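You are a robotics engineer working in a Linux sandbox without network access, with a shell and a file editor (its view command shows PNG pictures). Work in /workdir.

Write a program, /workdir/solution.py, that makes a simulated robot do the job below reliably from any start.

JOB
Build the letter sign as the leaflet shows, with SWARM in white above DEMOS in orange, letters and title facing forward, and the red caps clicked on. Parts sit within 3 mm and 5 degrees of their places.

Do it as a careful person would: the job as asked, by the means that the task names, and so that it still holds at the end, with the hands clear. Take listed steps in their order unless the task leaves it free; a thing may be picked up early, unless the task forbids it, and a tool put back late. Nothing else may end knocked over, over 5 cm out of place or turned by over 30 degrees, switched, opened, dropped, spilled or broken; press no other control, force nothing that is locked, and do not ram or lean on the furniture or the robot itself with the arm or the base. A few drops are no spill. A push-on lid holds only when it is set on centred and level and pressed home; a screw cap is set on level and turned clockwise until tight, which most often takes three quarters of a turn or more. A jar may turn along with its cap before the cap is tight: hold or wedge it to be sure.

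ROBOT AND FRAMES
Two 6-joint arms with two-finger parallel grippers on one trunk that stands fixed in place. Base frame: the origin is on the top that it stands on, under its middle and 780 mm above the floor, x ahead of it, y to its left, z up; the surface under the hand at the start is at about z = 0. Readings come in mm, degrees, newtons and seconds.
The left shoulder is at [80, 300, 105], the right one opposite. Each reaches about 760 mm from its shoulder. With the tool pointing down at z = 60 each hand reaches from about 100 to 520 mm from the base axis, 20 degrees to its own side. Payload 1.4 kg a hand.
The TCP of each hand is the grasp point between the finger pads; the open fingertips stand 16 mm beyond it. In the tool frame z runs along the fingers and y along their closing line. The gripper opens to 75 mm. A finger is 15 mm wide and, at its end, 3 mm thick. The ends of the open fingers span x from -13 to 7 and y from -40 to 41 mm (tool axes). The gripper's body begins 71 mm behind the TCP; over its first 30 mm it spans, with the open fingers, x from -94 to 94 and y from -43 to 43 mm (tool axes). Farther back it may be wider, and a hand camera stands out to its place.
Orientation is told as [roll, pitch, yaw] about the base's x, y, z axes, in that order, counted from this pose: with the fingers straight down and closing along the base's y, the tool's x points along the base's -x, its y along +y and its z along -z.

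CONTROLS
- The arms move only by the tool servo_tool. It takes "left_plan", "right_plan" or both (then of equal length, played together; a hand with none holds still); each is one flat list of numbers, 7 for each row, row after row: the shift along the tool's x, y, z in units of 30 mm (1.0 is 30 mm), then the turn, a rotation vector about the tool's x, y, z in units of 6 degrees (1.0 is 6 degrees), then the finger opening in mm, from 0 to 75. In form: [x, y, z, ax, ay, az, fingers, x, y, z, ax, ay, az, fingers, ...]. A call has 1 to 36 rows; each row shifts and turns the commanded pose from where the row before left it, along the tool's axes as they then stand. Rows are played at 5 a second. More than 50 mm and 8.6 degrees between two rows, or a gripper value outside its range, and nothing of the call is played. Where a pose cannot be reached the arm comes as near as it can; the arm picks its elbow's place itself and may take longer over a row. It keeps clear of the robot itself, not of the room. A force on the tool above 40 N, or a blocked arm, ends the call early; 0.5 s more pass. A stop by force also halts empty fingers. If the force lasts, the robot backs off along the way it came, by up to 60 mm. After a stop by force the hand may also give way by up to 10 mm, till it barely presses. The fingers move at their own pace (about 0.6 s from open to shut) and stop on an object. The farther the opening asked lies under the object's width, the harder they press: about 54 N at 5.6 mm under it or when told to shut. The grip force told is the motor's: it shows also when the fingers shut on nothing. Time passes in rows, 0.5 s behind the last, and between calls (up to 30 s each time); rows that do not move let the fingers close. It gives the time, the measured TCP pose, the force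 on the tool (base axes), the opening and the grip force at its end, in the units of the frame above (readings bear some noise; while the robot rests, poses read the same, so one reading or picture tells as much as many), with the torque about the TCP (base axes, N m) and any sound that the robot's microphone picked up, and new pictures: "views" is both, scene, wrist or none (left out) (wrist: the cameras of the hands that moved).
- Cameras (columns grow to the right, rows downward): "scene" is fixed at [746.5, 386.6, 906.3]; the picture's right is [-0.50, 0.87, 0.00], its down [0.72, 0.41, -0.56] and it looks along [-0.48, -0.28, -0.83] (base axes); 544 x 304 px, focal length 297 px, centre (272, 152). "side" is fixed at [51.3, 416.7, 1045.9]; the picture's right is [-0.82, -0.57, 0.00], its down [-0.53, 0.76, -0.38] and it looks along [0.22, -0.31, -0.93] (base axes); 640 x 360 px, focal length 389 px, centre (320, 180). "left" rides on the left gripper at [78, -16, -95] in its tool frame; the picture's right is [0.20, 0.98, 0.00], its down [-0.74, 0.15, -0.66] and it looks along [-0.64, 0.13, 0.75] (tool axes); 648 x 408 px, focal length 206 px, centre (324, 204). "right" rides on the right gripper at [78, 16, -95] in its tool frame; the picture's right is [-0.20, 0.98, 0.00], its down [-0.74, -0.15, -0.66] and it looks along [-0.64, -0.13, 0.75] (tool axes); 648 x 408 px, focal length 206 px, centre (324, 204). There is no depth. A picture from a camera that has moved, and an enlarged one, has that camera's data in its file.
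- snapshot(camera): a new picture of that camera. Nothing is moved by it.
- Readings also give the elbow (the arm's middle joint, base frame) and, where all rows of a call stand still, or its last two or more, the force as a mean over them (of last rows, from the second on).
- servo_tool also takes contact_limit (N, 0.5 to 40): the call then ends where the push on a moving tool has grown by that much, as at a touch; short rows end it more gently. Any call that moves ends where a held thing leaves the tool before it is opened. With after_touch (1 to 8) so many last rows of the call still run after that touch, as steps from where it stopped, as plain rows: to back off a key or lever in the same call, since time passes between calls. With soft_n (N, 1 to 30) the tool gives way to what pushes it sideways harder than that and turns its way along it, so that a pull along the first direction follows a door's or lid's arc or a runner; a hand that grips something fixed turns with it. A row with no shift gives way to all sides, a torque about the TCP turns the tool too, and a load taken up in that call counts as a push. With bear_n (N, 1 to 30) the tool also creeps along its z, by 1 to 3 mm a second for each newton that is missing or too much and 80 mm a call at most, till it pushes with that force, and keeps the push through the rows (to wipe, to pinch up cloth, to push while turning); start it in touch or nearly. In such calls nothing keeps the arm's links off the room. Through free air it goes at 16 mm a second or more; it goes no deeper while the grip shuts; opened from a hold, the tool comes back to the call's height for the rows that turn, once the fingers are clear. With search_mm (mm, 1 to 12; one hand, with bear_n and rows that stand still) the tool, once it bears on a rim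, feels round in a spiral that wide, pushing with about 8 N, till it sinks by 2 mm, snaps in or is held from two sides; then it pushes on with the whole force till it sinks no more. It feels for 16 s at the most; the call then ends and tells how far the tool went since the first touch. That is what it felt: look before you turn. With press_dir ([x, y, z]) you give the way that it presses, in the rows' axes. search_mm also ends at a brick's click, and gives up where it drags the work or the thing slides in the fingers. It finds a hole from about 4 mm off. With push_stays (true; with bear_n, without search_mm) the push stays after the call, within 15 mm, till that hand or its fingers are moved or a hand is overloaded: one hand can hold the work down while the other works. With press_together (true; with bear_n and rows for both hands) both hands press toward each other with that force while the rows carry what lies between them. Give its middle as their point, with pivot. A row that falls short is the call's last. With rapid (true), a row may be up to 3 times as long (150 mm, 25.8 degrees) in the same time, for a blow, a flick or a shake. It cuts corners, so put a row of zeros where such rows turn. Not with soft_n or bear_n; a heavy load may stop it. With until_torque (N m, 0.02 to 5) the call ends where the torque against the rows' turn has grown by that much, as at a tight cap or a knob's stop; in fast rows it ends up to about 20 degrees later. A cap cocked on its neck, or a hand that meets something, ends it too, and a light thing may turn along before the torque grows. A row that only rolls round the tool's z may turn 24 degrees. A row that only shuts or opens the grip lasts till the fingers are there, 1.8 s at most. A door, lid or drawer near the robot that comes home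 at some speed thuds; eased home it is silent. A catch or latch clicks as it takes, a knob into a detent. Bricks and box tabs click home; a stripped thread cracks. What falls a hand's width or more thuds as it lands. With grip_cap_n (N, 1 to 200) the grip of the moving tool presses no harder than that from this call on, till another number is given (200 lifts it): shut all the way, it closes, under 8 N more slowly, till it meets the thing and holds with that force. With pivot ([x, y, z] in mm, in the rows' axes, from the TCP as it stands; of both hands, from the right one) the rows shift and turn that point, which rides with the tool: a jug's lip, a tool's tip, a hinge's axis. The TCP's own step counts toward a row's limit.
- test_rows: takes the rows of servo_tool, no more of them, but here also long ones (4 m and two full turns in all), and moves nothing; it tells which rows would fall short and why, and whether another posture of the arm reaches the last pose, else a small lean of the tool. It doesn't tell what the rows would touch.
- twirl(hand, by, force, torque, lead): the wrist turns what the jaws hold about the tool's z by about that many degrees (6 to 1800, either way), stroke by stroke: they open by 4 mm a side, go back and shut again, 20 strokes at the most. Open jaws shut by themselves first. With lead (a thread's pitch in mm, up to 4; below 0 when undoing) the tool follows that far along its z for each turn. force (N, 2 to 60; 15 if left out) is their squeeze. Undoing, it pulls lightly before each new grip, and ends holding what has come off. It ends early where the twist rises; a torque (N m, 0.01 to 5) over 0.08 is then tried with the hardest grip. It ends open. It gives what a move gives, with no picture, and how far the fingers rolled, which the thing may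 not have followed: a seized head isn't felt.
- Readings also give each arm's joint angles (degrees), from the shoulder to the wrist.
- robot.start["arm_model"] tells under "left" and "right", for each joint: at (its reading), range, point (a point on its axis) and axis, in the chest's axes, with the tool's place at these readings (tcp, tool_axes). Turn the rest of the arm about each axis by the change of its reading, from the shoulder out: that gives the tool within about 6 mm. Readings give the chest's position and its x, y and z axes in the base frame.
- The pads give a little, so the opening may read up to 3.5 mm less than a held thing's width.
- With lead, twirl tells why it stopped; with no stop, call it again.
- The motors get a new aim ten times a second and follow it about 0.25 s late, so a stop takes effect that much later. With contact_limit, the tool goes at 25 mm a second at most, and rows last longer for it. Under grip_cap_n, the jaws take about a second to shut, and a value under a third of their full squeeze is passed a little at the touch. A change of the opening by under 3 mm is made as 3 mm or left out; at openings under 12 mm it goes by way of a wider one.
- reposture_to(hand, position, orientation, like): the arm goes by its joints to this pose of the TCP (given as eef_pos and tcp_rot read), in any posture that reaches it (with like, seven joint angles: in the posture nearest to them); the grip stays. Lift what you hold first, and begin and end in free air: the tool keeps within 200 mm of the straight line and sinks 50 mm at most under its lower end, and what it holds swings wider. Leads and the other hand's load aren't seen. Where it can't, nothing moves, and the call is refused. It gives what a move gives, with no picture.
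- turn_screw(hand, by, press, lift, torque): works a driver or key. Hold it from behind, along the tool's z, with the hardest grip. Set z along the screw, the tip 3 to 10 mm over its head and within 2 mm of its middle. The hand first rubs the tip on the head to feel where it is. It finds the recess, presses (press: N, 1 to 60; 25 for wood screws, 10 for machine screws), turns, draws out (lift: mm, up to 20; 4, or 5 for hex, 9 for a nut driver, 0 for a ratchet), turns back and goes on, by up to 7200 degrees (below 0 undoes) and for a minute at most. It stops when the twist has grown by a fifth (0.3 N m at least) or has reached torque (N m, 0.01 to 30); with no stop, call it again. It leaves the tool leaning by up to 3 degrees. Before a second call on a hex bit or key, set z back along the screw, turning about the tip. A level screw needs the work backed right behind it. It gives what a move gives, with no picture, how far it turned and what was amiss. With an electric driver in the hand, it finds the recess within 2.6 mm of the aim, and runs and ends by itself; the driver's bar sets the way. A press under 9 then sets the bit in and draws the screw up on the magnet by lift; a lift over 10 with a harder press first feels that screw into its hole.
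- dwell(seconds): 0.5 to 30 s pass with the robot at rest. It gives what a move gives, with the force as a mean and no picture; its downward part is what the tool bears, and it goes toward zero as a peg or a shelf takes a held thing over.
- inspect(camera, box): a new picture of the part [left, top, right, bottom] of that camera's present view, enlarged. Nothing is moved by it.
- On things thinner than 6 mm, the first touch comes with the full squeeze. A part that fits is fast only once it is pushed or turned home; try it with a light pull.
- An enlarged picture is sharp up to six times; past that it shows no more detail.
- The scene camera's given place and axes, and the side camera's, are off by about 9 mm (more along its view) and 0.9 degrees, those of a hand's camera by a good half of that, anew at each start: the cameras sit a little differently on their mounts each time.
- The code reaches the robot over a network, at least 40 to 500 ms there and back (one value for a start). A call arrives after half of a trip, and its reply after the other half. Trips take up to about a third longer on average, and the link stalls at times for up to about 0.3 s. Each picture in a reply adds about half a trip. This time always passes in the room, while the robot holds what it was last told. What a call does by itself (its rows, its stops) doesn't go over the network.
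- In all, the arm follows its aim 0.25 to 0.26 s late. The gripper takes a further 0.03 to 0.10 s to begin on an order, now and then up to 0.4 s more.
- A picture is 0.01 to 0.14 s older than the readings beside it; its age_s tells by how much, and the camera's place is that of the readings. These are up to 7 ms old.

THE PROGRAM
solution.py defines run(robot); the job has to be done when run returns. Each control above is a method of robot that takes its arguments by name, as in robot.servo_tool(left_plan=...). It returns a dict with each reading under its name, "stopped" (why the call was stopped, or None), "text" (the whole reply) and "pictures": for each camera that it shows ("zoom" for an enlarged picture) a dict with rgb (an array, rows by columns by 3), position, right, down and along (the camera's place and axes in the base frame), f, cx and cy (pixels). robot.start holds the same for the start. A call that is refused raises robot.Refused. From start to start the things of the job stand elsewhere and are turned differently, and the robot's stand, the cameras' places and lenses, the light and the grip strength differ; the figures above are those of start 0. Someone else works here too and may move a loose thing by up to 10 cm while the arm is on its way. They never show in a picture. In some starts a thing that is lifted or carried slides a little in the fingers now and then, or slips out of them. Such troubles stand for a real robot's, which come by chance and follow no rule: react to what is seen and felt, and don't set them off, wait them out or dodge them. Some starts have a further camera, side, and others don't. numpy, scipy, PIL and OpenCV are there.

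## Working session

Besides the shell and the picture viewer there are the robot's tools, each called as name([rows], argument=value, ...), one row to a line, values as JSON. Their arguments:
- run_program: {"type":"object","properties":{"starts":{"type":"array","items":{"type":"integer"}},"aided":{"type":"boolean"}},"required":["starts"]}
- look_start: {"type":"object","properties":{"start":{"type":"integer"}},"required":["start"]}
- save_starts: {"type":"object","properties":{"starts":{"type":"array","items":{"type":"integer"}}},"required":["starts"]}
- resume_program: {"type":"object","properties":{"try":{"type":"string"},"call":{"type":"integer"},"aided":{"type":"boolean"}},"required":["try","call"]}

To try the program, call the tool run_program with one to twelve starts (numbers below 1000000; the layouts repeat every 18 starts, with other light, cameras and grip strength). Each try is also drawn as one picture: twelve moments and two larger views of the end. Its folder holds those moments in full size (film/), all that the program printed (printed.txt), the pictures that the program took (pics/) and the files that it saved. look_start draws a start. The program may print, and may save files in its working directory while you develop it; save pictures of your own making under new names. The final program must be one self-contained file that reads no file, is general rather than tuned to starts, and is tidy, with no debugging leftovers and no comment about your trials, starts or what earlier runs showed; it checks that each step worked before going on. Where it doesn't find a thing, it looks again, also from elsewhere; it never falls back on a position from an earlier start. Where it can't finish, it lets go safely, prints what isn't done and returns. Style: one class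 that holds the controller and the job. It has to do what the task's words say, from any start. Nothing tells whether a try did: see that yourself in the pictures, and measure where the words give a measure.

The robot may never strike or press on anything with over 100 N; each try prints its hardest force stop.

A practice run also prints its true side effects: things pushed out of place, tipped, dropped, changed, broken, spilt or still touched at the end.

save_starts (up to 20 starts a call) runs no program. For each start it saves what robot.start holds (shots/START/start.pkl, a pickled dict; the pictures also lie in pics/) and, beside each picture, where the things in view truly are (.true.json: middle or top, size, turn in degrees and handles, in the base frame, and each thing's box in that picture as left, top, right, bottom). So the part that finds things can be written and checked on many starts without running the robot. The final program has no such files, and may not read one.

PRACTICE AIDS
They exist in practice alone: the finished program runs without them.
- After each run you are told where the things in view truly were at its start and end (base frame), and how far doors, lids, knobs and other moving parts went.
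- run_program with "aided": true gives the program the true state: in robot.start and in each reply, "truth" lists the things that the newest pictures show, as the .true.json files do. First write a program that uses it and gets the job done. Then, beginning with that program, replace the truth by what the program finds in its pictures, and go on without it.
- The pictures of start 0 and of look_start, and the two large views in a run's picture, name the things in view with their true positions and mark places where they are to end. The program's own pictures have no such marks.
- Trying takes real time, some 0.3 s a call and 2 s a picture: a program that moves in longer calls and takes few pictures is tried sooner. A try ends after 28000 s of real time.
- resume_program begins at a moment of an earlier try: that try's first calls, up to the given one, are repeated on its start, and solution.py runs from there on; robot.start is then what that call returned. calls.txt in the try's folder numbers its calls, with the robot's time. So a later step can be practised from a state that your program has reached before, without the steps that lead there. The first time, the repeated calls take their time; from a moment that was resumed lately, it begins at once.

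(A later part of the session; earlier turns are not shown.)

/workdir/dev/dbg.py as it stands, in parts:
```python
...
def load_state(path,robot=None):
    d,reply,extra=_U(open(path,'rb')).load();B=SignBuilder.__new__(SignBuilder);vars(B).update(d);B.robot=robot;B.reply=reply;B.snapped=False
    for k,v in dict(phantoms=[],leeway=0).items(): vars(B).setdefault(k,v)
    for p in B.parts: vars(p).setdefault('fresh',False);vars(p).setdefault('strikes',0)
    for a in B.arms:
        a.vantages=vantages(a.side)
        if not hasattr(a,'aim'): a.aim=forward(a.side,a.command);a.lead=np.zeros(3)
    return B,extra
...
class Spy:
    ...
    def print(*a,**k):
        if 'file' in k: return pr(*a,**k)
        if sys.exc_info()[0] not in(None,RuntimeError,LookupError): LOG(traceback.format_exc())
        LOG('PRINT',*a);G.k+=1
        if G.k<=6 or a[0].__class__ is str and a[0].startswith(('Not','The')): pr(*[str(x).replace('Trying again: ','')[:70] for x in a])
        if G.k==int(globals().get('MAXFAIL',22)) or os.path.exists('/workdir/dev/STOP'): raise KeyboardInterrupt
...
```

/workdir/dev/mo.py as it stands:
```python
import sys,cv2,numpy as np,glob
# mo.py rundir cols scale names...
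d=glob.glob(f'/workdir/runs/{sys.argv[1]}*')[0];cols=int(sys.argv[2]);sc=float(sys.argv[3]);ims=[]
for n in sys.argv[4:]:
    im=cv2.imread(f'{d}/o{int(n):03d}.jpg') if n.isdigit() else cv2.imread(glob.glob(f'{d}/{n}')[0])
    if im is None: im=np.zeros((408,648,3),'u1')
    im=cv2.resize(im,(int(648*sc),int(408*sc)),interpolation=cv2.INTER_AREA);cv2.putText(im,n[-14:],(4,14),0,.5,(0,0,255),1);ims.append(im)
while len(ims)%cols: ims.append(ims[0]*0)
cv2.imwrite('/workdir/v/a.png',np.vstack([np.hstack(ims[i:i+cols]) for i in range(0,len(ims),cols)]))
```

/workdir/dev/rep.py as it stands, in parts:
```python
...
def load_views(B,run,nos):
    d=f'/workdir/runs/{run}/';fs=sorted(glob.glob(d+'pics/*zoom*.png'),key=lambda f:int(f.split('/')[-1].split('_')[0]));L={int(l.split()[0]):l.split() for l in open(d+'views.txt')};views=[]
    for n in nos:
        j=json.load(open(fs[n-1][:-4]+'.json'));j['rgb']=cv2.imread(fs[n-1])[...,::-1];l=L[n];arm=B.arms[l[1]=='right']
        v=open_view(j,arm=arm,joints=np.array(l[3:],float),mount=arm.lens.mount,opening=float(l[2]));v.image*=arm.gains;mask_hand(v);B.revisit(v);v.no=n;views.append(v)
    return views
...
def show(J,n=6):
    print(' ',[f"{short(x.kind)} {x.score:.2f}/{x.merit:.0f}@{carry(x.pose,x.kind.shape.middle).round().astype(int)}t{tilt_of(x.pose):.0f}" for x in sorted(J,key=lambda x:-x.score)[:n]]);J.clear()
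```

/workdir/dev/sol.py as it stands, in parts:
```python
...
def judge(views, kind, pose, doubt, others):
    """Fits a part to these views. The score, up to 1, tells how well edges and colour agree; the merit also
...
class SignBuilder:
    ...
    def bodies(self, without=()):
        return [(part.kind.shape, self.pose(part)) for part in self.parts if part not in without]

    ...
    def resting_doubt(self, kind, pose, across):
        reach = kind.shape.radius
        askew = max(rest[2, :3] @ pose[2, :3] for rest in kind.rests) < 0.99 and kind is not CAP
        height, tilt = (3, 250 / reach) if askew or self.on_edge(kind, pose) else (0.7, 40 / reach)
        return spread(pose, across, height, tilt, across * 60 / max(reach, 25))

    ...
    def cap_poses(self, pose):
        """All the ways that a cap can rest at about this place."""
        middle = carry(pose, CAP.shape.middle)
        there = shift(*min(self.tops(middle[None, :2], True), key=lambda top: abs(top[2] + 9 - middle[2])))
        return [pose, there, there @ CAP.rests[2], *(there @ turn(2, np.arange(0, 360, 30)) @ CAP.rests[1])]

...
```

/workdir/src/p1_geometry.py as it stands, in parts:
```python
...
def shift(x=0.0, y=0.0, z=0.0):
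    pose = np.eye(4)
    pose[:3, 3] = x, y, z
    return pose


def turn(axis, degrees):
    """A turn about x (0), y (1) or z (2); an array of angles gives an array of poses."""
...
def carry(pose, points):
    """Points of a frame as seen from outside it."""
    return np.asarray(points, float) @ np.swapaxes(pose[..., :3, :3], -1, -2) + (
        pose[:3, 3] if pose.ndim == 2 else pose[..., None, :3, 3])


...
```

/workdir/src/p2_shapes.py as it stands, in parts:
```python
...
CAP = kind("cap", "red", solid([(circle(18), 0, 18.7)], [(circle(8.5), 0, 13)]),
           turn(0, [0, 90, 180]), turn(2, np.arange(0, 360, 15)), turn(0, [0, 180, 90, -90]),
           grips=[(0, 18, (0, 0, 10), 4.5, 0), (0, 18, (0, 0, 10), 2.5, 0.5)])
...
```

```bash
cd /workdir; grep -v "see#" runs/037_start56/log.txt | sed -n '/FOUND/,/SEAT 1 /p' | grep -v travel | cut -c1-190; echo ....; sed -n 545,612p runs/037_start84/log.txt | cut -c1-200
```

```text
[42 60s] FOUND 21 missing [] cpu 27
[102 140s]  REJOIN [-0.3 -0.3  0.4 -0.6 -0.1  0.6]
[116 157s]  REJOIN [ 0.4 -0.7  1.  -1.4  0.3  0.4]
[125 170s] IDENT oD@[332 312  33] yaw103 tilt0 -> oD@[332 312  33] yaw103 tilt0 [20, 39, 48] oD 160/0.69 oD -11/0.38 oE -18/0.37
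[125 170s] IDENT cap@[468 297  15] yaw0 tilt0 -> cap@[468 297  15] yaw-0 tilt0 [21, 68, 81] cap 49/0.71 cap 48/0.70 cap 19/0.44
[125 170s] IDENT cap@[377 347  15] yaw2 tilt0 -> cap@[377 348  15] yaw1 tilt0 [22, 40] cap 34/0.72 cap 33/0.71 cap 12/0.47
[125 170s] IDENT cap@[468 398  15] yaw6 tilt0 -> cap@[468 398  15] yaw4 tilt0 [23, 41, 54] cap 38/0.64 cap 36/0.62 cap 7/0.33
[125 170s] IDENT wR@[228 312  33] yaw-157 tilt0 -> wR@[228 312  33] yaw-157 tilt0 [42, 49, 65] wR 126/0.61 wR -43/0.32 wA -43/0.30
[125 170s] IDENT wW@[330 393  33] yaw179 tilt0 -> wW@[330 393  33] yaw179 tilt0 [24, 43, 79] wW 217/0.68 wW 215/0.61 wA -18/0.33
[125 170s] IDENT riser@[ 461 -248   55] yaw-0 tilt0 -> riser@[ 461 -248   55] yaw-0 tilt0 [28, 34, 58] riser 181/0.72
[125 170s] IDENT oO@[425 329  33] yaw66 tilt0 -> oS@[425 329  33] yaw-114 tilt0 [25, 55] oS 75/0.59 oS 23/0.46 oO 23/0.46
[125 170s] IDENT oM@[234 376  33] yaw99 tilt0 -> oM@[234 376  33] yaw99 tilt0 [44, 50, 66] oM 224/0.77 oM 217/0.76 oD -31/0.35
[125 170s] IDENT oE@[ 391 -148   33] yaw-51 tilt0 -> oE@[ 391 -148   33] yaw-51 tilt0 [29, 59, 76] oE 217/0.76 oE 71/0.52 oD -8/0.39
[125 170s] IDENT wM@[386 410  33] yaw90 tilt0 -> wM@[386 410  33] yaw90 tilt0 [26, 45, 51] wM 212/0.75 wM 207/0.74 wA -25/0.35
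[125 170s] IDENT wA@[ 376 -245   33] yaw50 tilt0 -> wA@[ 376 -245   33] yaw50 tilt0 [30, 35, 70] wA 173/0.71 wA 172/0.70 wR -59/0.30
[125 170s] IDENT riser@[ 461 -172   55] yaw-0 tilt0 -> riser@[ 461 -172   55] yaw-0 tilt0 [36, 60, 71] riser 201/0.71
[125 170s] IDENT oS@[ 320 -253   33] yaw90 tilt0 -> oO@[ 320 -253   33] yaw-90 tilt0 [31, 61, 72] oO 134/0.62 oO 128/0.61 oD -13/0.38
[125 170s] IDENT cap@[427 455  15] yaw-112 tilt90 -> DROPPED [46, 52, 56] cap -20/0.27 cap -28/0.20 cap -29/0.18
[125 170s] IDENT wS@[ 315 -167   33] yaw-90 tilt0 -> wS@[ 315 -167   33] yaw-90 tilt0 [32, 62, 73] wS 120/0.55 wS 40/0.44 wR 6/0.41
[125 170s] IDENT title@[ 220 -167   20] yaw116 tilt0 -> title@[ 220 -167   20] yaw116 tilt0 [37, 63, 74] title 445/0.37 title 71/0.45
[125 170s] SEAT 1 title cpu 33
....
[496 623s] PLACE stage [135. -70.   0.] tilt 0 lean 0
[497 632s]  travel left [-74  25  -1 -25   1  82] [135 -68  59] err [ 0.  -0.1 -0.2  0.7 -0.2 -0. ]
[498 632s]  see#211 f206 oM -1.00 d [ 0.  0.  0. -0. -0. -0.] tool [-0.9  0.6  0.1 -0.1 -0.1 -0. ] rail60 board66 base48 oE49 cap76 riser57 wR55 title76
[499 632s]  see#212 f440 oM 0.74 d [ 0.7  0.   0.4 -0.  -0.5 -0.1] tool [ 0.1  0.2 -0.1  0.   0.   0. ] rail62 board57 base60 title60
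[500 634s]  glide [ -0.4  -2.7 -10.3] err [-0.6  1.1 -1.9] [-0.3  0.1 -0.3] q [-0.   0.1  0.4 -0.1 -0.1  0.3] F [0.0, -0.5, 0.2] lead [ 0.2 -0.5  0.3]
[501 635s]  glide [ 0.6 -1.1 -4.1] err [-0.3 -0.   2.8] [0.1 0.1 0. ] q [-0.  -0.2 -0.3  0.4 -0.1 -0. ] F [0.5, 1.0, 1.8] lead [ 0.3 -0.5 -0.1]
[504 638s]  fingers 31.8 -> 31.5 0.1
[505 640s]  glide [ 0.3  0.3 35. ] err [-0.9  0.8 -3.6] [-0.2  0.   0.1] q [-0.1  0.   0.8 -0.6 -0.   0. ] F [1.1, 0.3, -0.6] lead [ 0.4 -0.6  1.1]
[505 640s] GRASP white R wR@[179 307  12] yaw-92 tilt89 left cost 23.8 w50.0 lean 19 at [ 0. 15.  3.]
[506 652s]  travel left [ -2   2  37 -20   1  -6] [211 305  54] err [-0.   0.1 -0.1  0.4 -0.1  0.3]
[507 652s]  see#213 f206 wR 0.63 d [-0.7  0.2  0.3  0.   0.3 -0.2] tool [-0.2  0.1  0.1  0.2 -0.   0.1] rail78 board44 base63 cap89 oS64
[508 652s]  see#214 f491 wR 0.66 d [-0.   0.1  0.6  0.3 -0.1  0.1] tool [-0.1 -0.1  0.   0.   0.  -0. ] board47
[508 652s]  miss 1.74
[509 654s]  glide [ -8.8   1.8 -27.1] err [-1.8 -0.6  5.9] [0.1 0.8 0.2] q [-0.1 -0.3 -0.8  1.9 -0.2 -0.1] F [0.9, -1.3, 0.8] lead [ 0.8 -0.4  0.2]
[510 655s]  glide [ 1.8  0.6 -5.9] err [-1.3 -0.2  5.4] [-0.   0.7  0.1] q [-0.1 -0.2 -0.8  1.7  0.  -0.1] F [0.2, -0.2, 0.4] lead [ 1.  -0.4 -0.6]
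[511 656s]  glide [ 1.3  0.2 -5.4] err [-0.5  0.4  4.7] [ 0.   0.5 -0.1] q [ 0.1 -0.2 -0.8  1.4  0.  -0. ] F [-1.1, -0.5, 0.5] lead [ 1.1 -0.5 -1.3]
[511 656s] PRINT Trying again: the fingers met something beside the white R
[512 658s]  glide [ 8.  -0.2 22.6] err [ 2.  -0.3  3.8] [-0.   0.2 -0.2] q [-0.   0.3 -1.1  1.1  0.   0.2] F [0.2, -0.2, -0.9] lead [ 0.7 -0.4 -1.9]
[513 660s]  travel left [-22   2  14 -11   0   9] [274 213 129] err [ 0.2  0.8 -1.2  0.5  0.  -0.3]
[516 663s]  travel left [-45 -32  37 -17  12  -9] [191 239 133] err [-0.1  0.4 -1.3  0.7  0.   0.1]
[518 663s] IDENT wR@[179 308  12] yaw-91 tilt89 -> wR@[177 308  13] yaw-91 tilt89 [216, 218] wR 46/0.51 wA -33/0.31 wA -42/0.29
[518 663s] GRASP white R wR@[177 308  13] yaw-91 tilt89 left cost 27.9 w50.0 lean 19 at [ 0. 15.  3.]
[519 674s]  travel left [ -1   2  37 -20   1  -6] [208 306  55] err [-0.6  0.1 -0.2  0.8  0.2  0.6]
[520 674s]  see#219 f206 wR 0.62 d [-0.1  0.2 -1.2  0.1 -0.  -0.3] tool [-0.1  0.3  0.2  0.2 -0.   0.1] rail79 board43 base63 cap87 oS60
[521 674s]  see#220 f495 wR 0.59 d [ 0.   0.2 -0.   0.  -0.  -0.1] tool [-0.1 -0.1  0.1  0.  -0.   0. ] board44
[521 674s]  miss 3.95
[522 676s]  glide [ 1.8  0.7 -6. ] err [0.5 0.4 2.2] [-0.   0.2 -0.1] q [ 0.1  0.1 -0.5  0.6  0.1  0. ] F [0.5, -0.1, -0.2] lead [-0.4 -0.1 -3.5]
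[523 676s]  see#221 f481 wR 0.67 d [ 0.   0.   0.7  0.4 -0.2 -0. ] tool [-0.2 -0.1 -0.   0.   0.  -0. ] board55
[523 676s]  miss 0.73
[524 678s]  glide [ -9.   -0.2 -23.9] err [ 0.9 -0.3  5.8] [-0.1  0.5  0. ] q [-0.2 -0.1 -1.2  1.7  0.1  0.1] F [0.0, -0.6, -0.5] lead [-0.6 -0.  -4.3]
[525 678s]  glide [-0.9  0.3 -5.8] err [ 0.8 -0.3  5.7] [-0.1  0.5  0. ] q [-0.2 -0.1 -1.2  1.7  0.1  0.2] F [0.1, 0.1, -0.2] lead [-0.7  0.  -5.2]
[526 680s]  glide [-0.8  0.3 -5.7] err [ 1.3 -0.4  5.4] [-0.2  0.4  0. ] q [-0.2 -0.  -1.2  1.6  0.1  0.2] F [0.1, 0.4, -0.3] lead [-0.9  0.1 -6. ]
[526 680s] PRINT Trying again: the fingers met something beside the white R
[527 681s]  glide [ 7.9 -0.3 22.6] err [ 0.5 -0.8  2.8] [-0.1  0.4  0.2] q [-0.3  0.3 -0.7  0.9  0.   0.1] F [-0.2, 0.4, -1.3] lead [-1.   0.2 -6.4]
[527 681s]  REJOIN [ 0.3 -1.   0.7 -0.8 -0.  -0.1]
[529 684s]  travel left [-22   2  14 -11   0   9] [272 216 124] err [ 0.4 -0.1  0.7 -0.8 -0.  -0.7]
[532 687s]  travel left [-45 -32  37 -17  12  -9] [189 239 128] err [-0.4 -0.4  0.3 -0.3 -0.1  0.4]
[534 687s] IDENT wR@[179 308  12] yaw-91 tilt89 -> wR@[177 307  13] yaw-91 tilt89 [223, 225] wR 39/0.50 wA -33/0.31 wA -43/0.29
[534 687s] GRASP white R wR@[177 307  13] yaw-91 tilt89 left cost 31.8 w50.0 lean 19 at [ 0. 15.  3.]
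[535 699s]  travel left [ -1   2  37 -20   1  -6] [209 307  53] err [-0.  -0.   0.3 -0.  -0.1 -0. ]
[536 699s]  see#226 f206 wR 0.61 d [-0.2  0.3 -1.1  0.1 -0.1 -0.3] tool [-0.1  0.3  0.2  0.2 -0.   0.1] rail78 board36 base62 cap87 oS58
[537 699s]  see#227 f486 wR 0.59 d [ 0.   0.2 -0.   0.1 -0.  -0.1] tool [-0.1 -0.1  0.1  0.  -0.  -0. ] board47
[537 699s]  miss 2.16
[538 701s]  glide [ 0.9 -0.1 -3.7] err [0.4 0.7 0.9] [ 0.1  0.  -0. ] q [ 0.2  0.  -0.2  0.2  0.  -0.2] F [-0.8, -0.4, 0.7] lead [ 0.1 -0.2  0.9]
[539 701s]  see#228 f475 wR 0.58 d [ 0.   0.2 -0.   0.1 -0.  -0. ] tool [-0.1 -0.1  0.1  0.   0.  -0. ] board52
[539 701s]  miss 0.68
[540 702s]  glide [ -7.9  -0.4 -22.5] err [-0.  -0.2  3.6] [-0.   0.3 -0.1] q [-0.  -0.1 -0.6  1.1 -0.   0.1] F [-1.4, 0.5, -0.7] lead [ 0.1 -0.1  0.4]
[541 703s]  glide [ 0.   0.2 -3.6] err [-0.2 -0.2  3.5] [-0.   0.4 -0.1] q [-0.  -0.  -0.6  1.1 -0.   0.1] F [0.6, -0.2, 0.7] lead [ 0.2 -0.1 -0.1]
[542 704s]  glide [ 0.2  0.2 -3.5] err [-0.2 -0.4  3.4] [-0.   0.4 -0. ] q [-0.1 -0.  -0.6  1.1 -0.   0.1] F [0.0, -0.1, 0.1] lead [ 0.2 -0.1 -0.6]
[544 707s]  fingers 0 -> 49.1 60.5
[545 708s]  glide [ 0.  0. 16.] err [ 0.5 -0.1  2.7] [-0.   0.2 -0. ] q [-0.1 -0.  -0.6  0.8  0.   0.1] F [-0.3, 0.4, -0.8] lead [ 0.1 -0.1 -1. ]
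[545 708s] PLACE stage [ 78. 110.  12.] tilt 89 lean 20
[546 720s]  REJOIN [ 2.8  5.8 -0.2 -3.8  3.8 -2. ]
[547 721s] PRINT Trying again: the arm fell short of its goal
[547 721s] PLACE stage [405. 308.  26.] tilt 101 lean 8
[548 731s]  travel left [-11  17  13 -28   9 -85] [404 316  59] err [-0.1 -0.4  0.8 -0.5  0.2 -0. ]
[549 731s]  see#229 f206 wR -1.00 d [-0.  0. -0. -0.  0. -0.] tool [-0.3 -0.  -0.  -0.   0.  -0.1] board45 base68 oD75 wM67 oS43
[550 731s]  see#230 f431 wR 0.57 d [-0.2  0.4 -0.2  0.4 -0.1 -0.2] tool [-0.1  0.   0.1 -0.  -0.  -0. ] board43 oD75 wM75 oS55
[551 733s]  glide [  1.1   0.3 -11.5] err [-1.9  0.9 -2.7] [0.3 0.2 0.1] q [ 0.  -0.   0.7 -0.4  0.1 -0.1] F [0.4, -0.4, 0.0] lead [ 0.4 -0.2  0.8]
[552 734s]  glide [ 1.9 -0.9 -3.3] err [-1.1  0.7  2.5] [-0.1  0.1 -0.3] q [ 0.1 -0.4 -0.   0.4  0.1  0.3] F [-0.7, -0.6, 3.3] lead [ 0.6 -0.3  0.5]
[555 737s]  fingers 60.0 -> 60.2 0.1
[556 738s]  glide [ 0.1 -2.8 18.8] err [-1.1 -0.8 -1.5] [0.2 0.1 0.2] q [-0.2  0.   0.3 -0.1  0.   0. ] F [0.7, -0.3, -0.1] lead [ 0.8 -0.2  0.7]
[556 738s] GRASP white R wR@[404 336  19] yaw180 tilt89 left cost 12.9 w50.0 lean 41 at [ 0. 12. 19.]
[557 753s]  travel left [ 28  35   4 -16 -34  48] [406 348  54] err [-0.2 -0.  -0.1 -0.3  0.1  0.2]
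[558 753s]  see#231 f206 wR 0.44 d [ 1.9 -0.1  4.  -0.5 -1.   1.4] tool [ 1.1 -0.3  0.7  0.2 -0.   0.2] rail90 board82 base38 oD61 wM60 oS47
[559 753s]  see#232 f516 wR 0.49 d [-0.2  0.3 -0.   0.7  0.3 -0.6] tool [-0.  -0.   0.1 -0.  -0.  -0. ] board23 oD69
[559 753s]  miss 4.22
[560 754s]  glide [-2.2  1.4 -3.8] err [-0.2  0.2 -1.2] [0.1 0.1 0.1] q [ 0.1  0.1  0.1 -0.2 -0.1 -0.2] F [-1.0, -1.2, -0.1] lead [ 0.5 -0.1  0.9]
```

```bash
cd /workdir; grep -v "see#" runs/037_start56/log.txt | sed -n '/SEAT 1 /,/SEAT 2 /p' | grep -v "travel\|glide\|REJOIN" | cut -c1-190; grep -n "cap" runs/037_start56/log.txt | grep "IDENT\|SEARCH\|GRASP" | cut -c1-170 | tail -22
```

```text
[125 170s] SEAT 1 title cpu 33
[125 170s] SEARCH cap [435.46 451.94  15.  ]
[269 415s] PRINT Trying again: no cap is in sight
[269 415s] SEARCH cap None
[299 463s] IDENT cap@[425 450  15] yaw-2 tilt0 -> cap@[425 450  15] yaw-2 tilt0 [168, 170] cap 36/0.73 cap 36/0.74 cap 16/0.36
[299 463s] GRASP title title@[ 220 -167   21] yaw116 tilt0 right cost 2.0 w14.0 lean 0 at [ 0.  0. 30.]
[304 471s]  miss 0.43
[307 475s]  fingers 0 -> 13.2 53.8
[308 476s] PLACE title [181.  83.  13.] tilt 0 lean 0
[315 485s]  miss 0.68
[316 487s]  height 0.46
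[316 487s]  height 0.46
[316 487s]  height 0.46
[319 490s]  fingers 20.0 -> 20.1 0.1
[322 491s] VERIFY title [-0.4 -0.2  0.  -0.4  0.1  0. ] ok
[322 491s] SEAT 2 left riser cpu 54
49:[125 170s] IDENT cap@[468 297  15] yaw0 tilt0 -> cap@[468 297  15] yaw-0 tilt0 [21, 68, 81] cap 49/0.71 cap 48/0.70 cap 19/0.44
50:[125 170s] IDENT cap@[377 347  15] yaw2 tilt0 -> cap@[377 348  15] yaw1 tilt0 [22, 40] cap 34/0.72 cap 33/0.71 cap 12/0.47
51:[125 170s] IDENT cap@[468 398  15] yaw6 tilt0 -> cap@[468 398  15] yaw4 tilt0 [23, 41, 54] cap 38/0.64 cap 36/0.62 cap 7/0.33
62:[125 170s] IDENT cap@[427 455  15] yaw-112 tilt90 -> DROPPED [46, 52, 56] cap -20/0.27 cap -28/0.20 cap -29/0.18
66:[125 170s] SEARCH cap [435.46 451.94  15.  ]
140:[269 415s] SEARCH cap None
155:[299 463s] IDENT cap@[425 450  15] yaw-2 tilt0 -> cap@[425 450  15] yaw-2 tilt0 [168, 170] cap 36/0.73 cap 36/0.74 cap 16/0.36
325:[434 647s] GRASP lower left cap cap@[425 450  15] yaw-2 tilt0 left cost 1.3 w18.0 lean 0 at [ 0.  0. 24.]
393:[484 721s] GRASP upper left cap cap@[468 397  15] yaw6 tilt0 left cost 1.8 w18.0 lean 0 at [ 0.  0. 24.]
428:[511 753s] GRASP lower right cap cap@[468 297  15] yaw0 tilt0 left cost 1.4 w18.0 lean 0 at [ 0.  0. 24.]
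571:[607 883s] GRASP lower right cap cap@[316 -41  15] yaw90 tilt0 right cost 1.4 w18.0 lean 0 at [ 0.  0. 24.]
606:[635 921s] GRASP upper right cap cap@[377 347  15] yaw-1 tilt0 left cost 3.6 w18.0 lean 12 at [-3.  1. 23.]
```

```bash
cd /workdir; cat src/p3_vision.py | sed -n 95,188p; sed -n '/^def judge/,/^def /p' src/p4_search.py; cat dev/rep.py
```

```text
def misfit(view, pose, points, normals, found):
    """How far the finds lie from a frame's points (pixels), and how its twist moves these."""
    local = carry(inverse(view.pose) @ pose, points)
    slope = np.c_[normals, -(local[:, :2] * normals).sum(1) / local[:, 2]] * view.focus / local[:, 2:]
    slope = slope @ view.pose[:3, :3].T @ pose[:3, :3]
    return found - (pixels(view, local) * normals).sum(1)[:, None], np.c_[slope, np.cross(points, slope)]


def fit(sights, pose, doubt):
    """Fits a frame's pose to edges. sights: (view, points, tangents); doubt: the covariance of its twist.
    Gives the pose, what the pictures tell of the twist (information, pull) and how well they bear it out."""
    prior, twist, width = np.linalg.inv(doubt), np.zeros(6), None
    root = np.linalg.cholesky(doubt)
    while True:
        traces = []
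        for view, points, tangents in sights:
            local = inverse(view.pose) @ pose @ from_twist(twist)
            scale = view.focus / carry(local, points)[:, 2]
            if width is None:
                ahead = unit(np.cross(tangents, carry(inverse(local), np.zeros(3)) - points))
                wobble = np.linalg.norm(np.c_[ahead, np.cross(points, ahead)] @ root, axis=1)
                reach = 2.5 * np.percentile(wobble * scale, 80)
            else:
                reach = 2 * width * np.median(scale)
            finds = trace(view, carry(local, points), tangents @ local[:3, :3].T, int(min(reach, 45)) + 2)
            traces.append((view, points, scale, *finds))
        scale, strength = (np.concatenate([entry[i] for entry in traces]) for i in (2, 5))
        clear = strength ** 2 / (strength ** 2 + 0.03 ** 2)
        trust = clear * np.sqrt(strength.clip(0, 0.3) / 0.3 + 0.05)
        first = width is None
        width = np.median(wobble) * 0.6 if first else width / 2.5
        blur = np.hypot(0.55, scale * max(width, 0.25))[:, None]
        for step in range(2):
            now = pose @ from_twist(twist)
            gaps, slopes = map(np.concatenate, zip(*[misfit(view, now, points, normals, found)
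                                                     for view, points, _, normals, found, _ in traces]))
            if first and step == 0 and np.median(blur) > 1.2:
                draws = np.vstack([np.zeros(6), CHANCE.normal(size=(300, 6))]) @ root.T
                few = slice(None, None, len(gaps) // 150 + 1)
                left = (gaps[few] - (draws @ slopes[few].T)[..., None]) / blur[few]
                twist = draws[(trust[few] / (1 + left ** 2)).max(2).sum(1).argmax()]
                gaps = gaps - (slopes @ twist)[:, None]
            near = np.exp(-0.5 * (gaps / blur) ** 2)
            pick = np.arange(len(gaps)), (trust * near).argmax(1)
            weight = (trust * near)[pick] / blur[:, 0] ** 2 * scale.clip(0, 1) / 2
            information = slopes.T @ (slopes * weight[:, None])
            pull = slopes.T @ (weight * gaps[pick]) + information @ twist
            twist = np.linalg.solve(information + prior, pull)
        if width <= 0.25 and not first:
            ends = np.cumsum([len(points) for _, points, _ in sights])[:-1]
            return Record(pose=pose @ from_twist(twist), twist=twist, information=information, pull=pull,
                          support=np.split((clear * near)[pick], ends))


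def sight(view, shape, pose, others=(), most=400):
    """The edge points of a part that a view shows, or None if they are too few."""
    middle = carry(inverse(view.pose) @ pose, shape.middle)
    borders = np.array([-view.centre, view.image.shape[1::-1] - view.centre]) / view.focus
    if ((middle[:2] - borders * middle[2]) * [[-1], [1]] / np.hypot(1, borders)).max() > shape.radius:
        return None
    chosen = edges_toward(shape, carry(inverse(pose), view.pose[:3, 3]))
    chosen = chosen[in_sight(view, carry(pose, shape.points[chosen]), others)]
    if len(chosen) < 12:
        return None
    chosen = chosen[np.linspace(0, len(chosen) - 1, min(most, len(chosen))).astype(int)]
    return view, shape.points[chosen], shape.tangents[chosen]


def find_mount(views):
    """The camera's true pose on the tool, from the outlines of the open fingers in its views."""
    told = views[0].mount
    blend = Record(**vars(views[0]))
    blend.image = sum(np.sqrt(view.image * 255) for view in views) / len(views)
    points, tangents = [], []
    for sign, line in itertools.product((1, -1), FINGER_BACK + FINGER_FAR):
        line = (np.array(line) + [0, blend.opening / 2, 0]) * [1, sign, 1]
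        for start, end in zip(line, line[1:]):
            count = int(np.linalg.norm(end - start) / 1.2) + 1
            points += [start + (end - start) * (i + 0.5) / count for i in range(count)]
            tangents += [unit(end - start)] * count
    points, tangents = carry(inverse(told), points), np.array(tangents) @ told[:3, :3]
    keep = points[:, 1] < HAND_BEGINS * points[:, 2]
    points, tangents = points[keep], tangents[keep]
    normals = unit(pixels(blend, points + tangents) - pixels(blend, points))[:, ::-1] * [-1, 1]
    shifts = lattice(np.arange(-12, 13), np.arange(-12, 13), np.arange(-24, 25, 2))
    spots = pixels(blend, points[::2] + shifts[:, None])
    grey = blend.image.sum(2)
    step = abs(sample(grey, spots + normals[::2]) - sample(grey, spots - normals[::2]))
    best = shift(*shifts[step.clip(0, 60).mean(1).argmax()])
    blend.pose = np.eye(4)
    for size in (2, 1):
        best = fit([(blend, points, tangents)], best, doubts(size, 0.6)).pose
    return told @ inverse(best)

def judge(views, kind, pose, doubt, others):
    """Fits a part to these views. The score, up to 1, tells how well edges and colour agree; the merit also
    grows with the length of the edges that agree, and falls with that of those that don't."""
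    sights = [seen for seen in (sight(view, kind.shape, pose, others, 200) for view in views) if seen]
    if not sights:
        return Record(kind=kind, pose=pose, score=0, merit=-np.inf)
    found = fit(sights, pose, doubt)
    core, support = carry(found.pose, kind.shape.core[:30]), np.concatenate(found.support)
    colour = np.concatenate([likeness(sample(view.image, pixels(view, carry(inverse(view.pose), core))), kind.colour)
                             [in_sight(view, core, others)] for view in views] + [[0]])
    printed = sum(legibility(view, found.pose, others) for view in views) if kind is TITLE else 0
    return Record(kind=kind, pose=found.pose, score=support.mean() * (0.4 + 0.6 * ramp(colour.mean(), 0.1, 0.6)),
                  merit=(support - 0.4).sum() + 200 * printed)


def vantages(side):
from dbg import *
import dbg,json,glob
class Fake:
    Refused=KeyError
    def __init__(s,start): s.start=start
def load_views(B,run,nos):
    d=f'/workdir/runs/{run}/';fs=sorted(glob.glob(d+'pics/*zoom*.png'),key=lambda f:int(f.split('/')[-1].split('_')[0]));L={int(l.split()[0]):l.split() for l in open(d+'views.txt')};views=[]
    for n in nos:
        j=json.load(open(fs[n-1][:-4]+'.json'));j['rgb']=cv2.imread(fs[n-1])[...,::-1];l=L[n];arm=B.arms[l[1]=='right']
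        v=open_view(j,arm=arm,joints=np.array(l[3:],float),mount=arm.lens.mount,opening=float(l[2]));v.image*=arm.gains;mask_hand(v);B.revisit(v);v.no=n;views.append(v)
    return views
def surveyed(run):
    s=int(run.split('start')[1]);import os
    B=SignBuilder(Fake(pickle.load(open(f'/workdir/shots/{s%18}/start.pkl','rb'))))
    n=sum(1 for l in open(f'/workdir/runs/{run}/log.txt').read().split('IDENT')[0].split('\n') if 'travel' in l and '-22   5 -22   0   0' not in l)
    views=load_views(B,run,range(1,n+1))
    for arm in B.arms:
        own=[v for v in views if v.arm is arm];arm.lens.mount,arm.gains=find_mount(own),white_balance(own)
        for v in own: v.mount,v.image=arm.lens.mount,v.image*arm.gains;mask_hand(v)
    B.half_width=590;B.find_large_parts(views);return B,views
def spy_judge():
    J=[];j0=dbg.judge
    def jj(*a):
        J.append(j0(*a));return J[-1]
    dbg.judge=jj;return J
def show(J,n=6):
    print(' ',[f"{short(x.kind)} {x.score:.2f}/{x.merit:.0f}@{carry(x.pose,x.kind.shape.middle).round().astype(int)}t{tilt_of(x.pose):.0f}" for x in sorted(J,key=lambda x:-x.score)[:n]]);J.clear()
```

```bash
cd /workdir/dev; cat > q8.py <<'E'
from rep import *
B,_=load_state('/workdir/runs/037_start56/state1.pkl')
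views=load_views(B,'037_start56',[46,52,56])
pose=shift(427,455,6)@turn(2,-112)@CAP.rests[1]
print(carry(pose,CAP.shape.middle))
others=B.bodies([B.board])
for d in (1.5,2.5,3.5):
  for rep in range(2):
    J=[judge(views,CAP,t,B.resting_doubt(CAP,t,d),others) for t in B.cap_poses(pose)];print(d,end='');show(J,4)
E
python3 q8.py; python3 mo.py 037_start56 3 0.6 46 52 56
```

```text
[427. 455.  15.]
1.5  ['cap 0.60/33@[425 451  16]t0', 'cap 0.35/2@[425 451  15]t90', 'cap 0.33/-6@[425 451  15]t90', 'cap 0.30/-5@[425 451  16]t89']
1.5  ['cap 0.60/32@[425 451  16]t0', 'cap 0.35/2@[425 451  15]t90', 'cap 0.35/1@[425 451  15]t180', 'cap 0.33/-6@[425 451  15]t90']
2.5  ['cap 0.60/32@[425 451  16]t0', 'cap 0.36/2@[425 451  16]t180', 'cap 0.35/1@[425 451  15]t90', 'cap 0.31/-9@[425 451  15]t91']
2.5  ['cap 0.60/32@[425 451  16]t0', 'cap 0.36/2@[425 451  16]t180', 'cap 0.35/1@[425 451  15]t90', 'cap 0.31/-8@[425 451  15]t91']
3.5  ['cap 0.61/34@[425 451  16]t0', 'cap 0.37/4@[425 451  16]t180', 'cap 0.35/2@[425 451  15]t90', 'cap 0.32/-11@[424 450  15]t89']
3.5  ['cap 0.62/34@[425 451  16]t0', 'cap 0.37/3@[425 451  16]t180', 'cap 0.35/2@[425 451  15]t90', 'cap 0.31/-11@[425 450  15]t89'][ WARN:0@0.010] global loadsave.cpp:275 findDecoder imread_('/workdir/runs/037_start56/o046.jpg'): can't open/read file: check file path/integrity
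[ WARN:0@0.012] global loadsave.cpp:275 findDecoder imread_('/workdir/runs/037_start56/o052.jpg'): can't open/read file: check file path/integrity
[ WARN:0@0.013] global loadsave.cpp:275 findDecoder imread_('/workdir/runs/037_start56/o056.jpg'): can't open/read file: check file path/integrity
```

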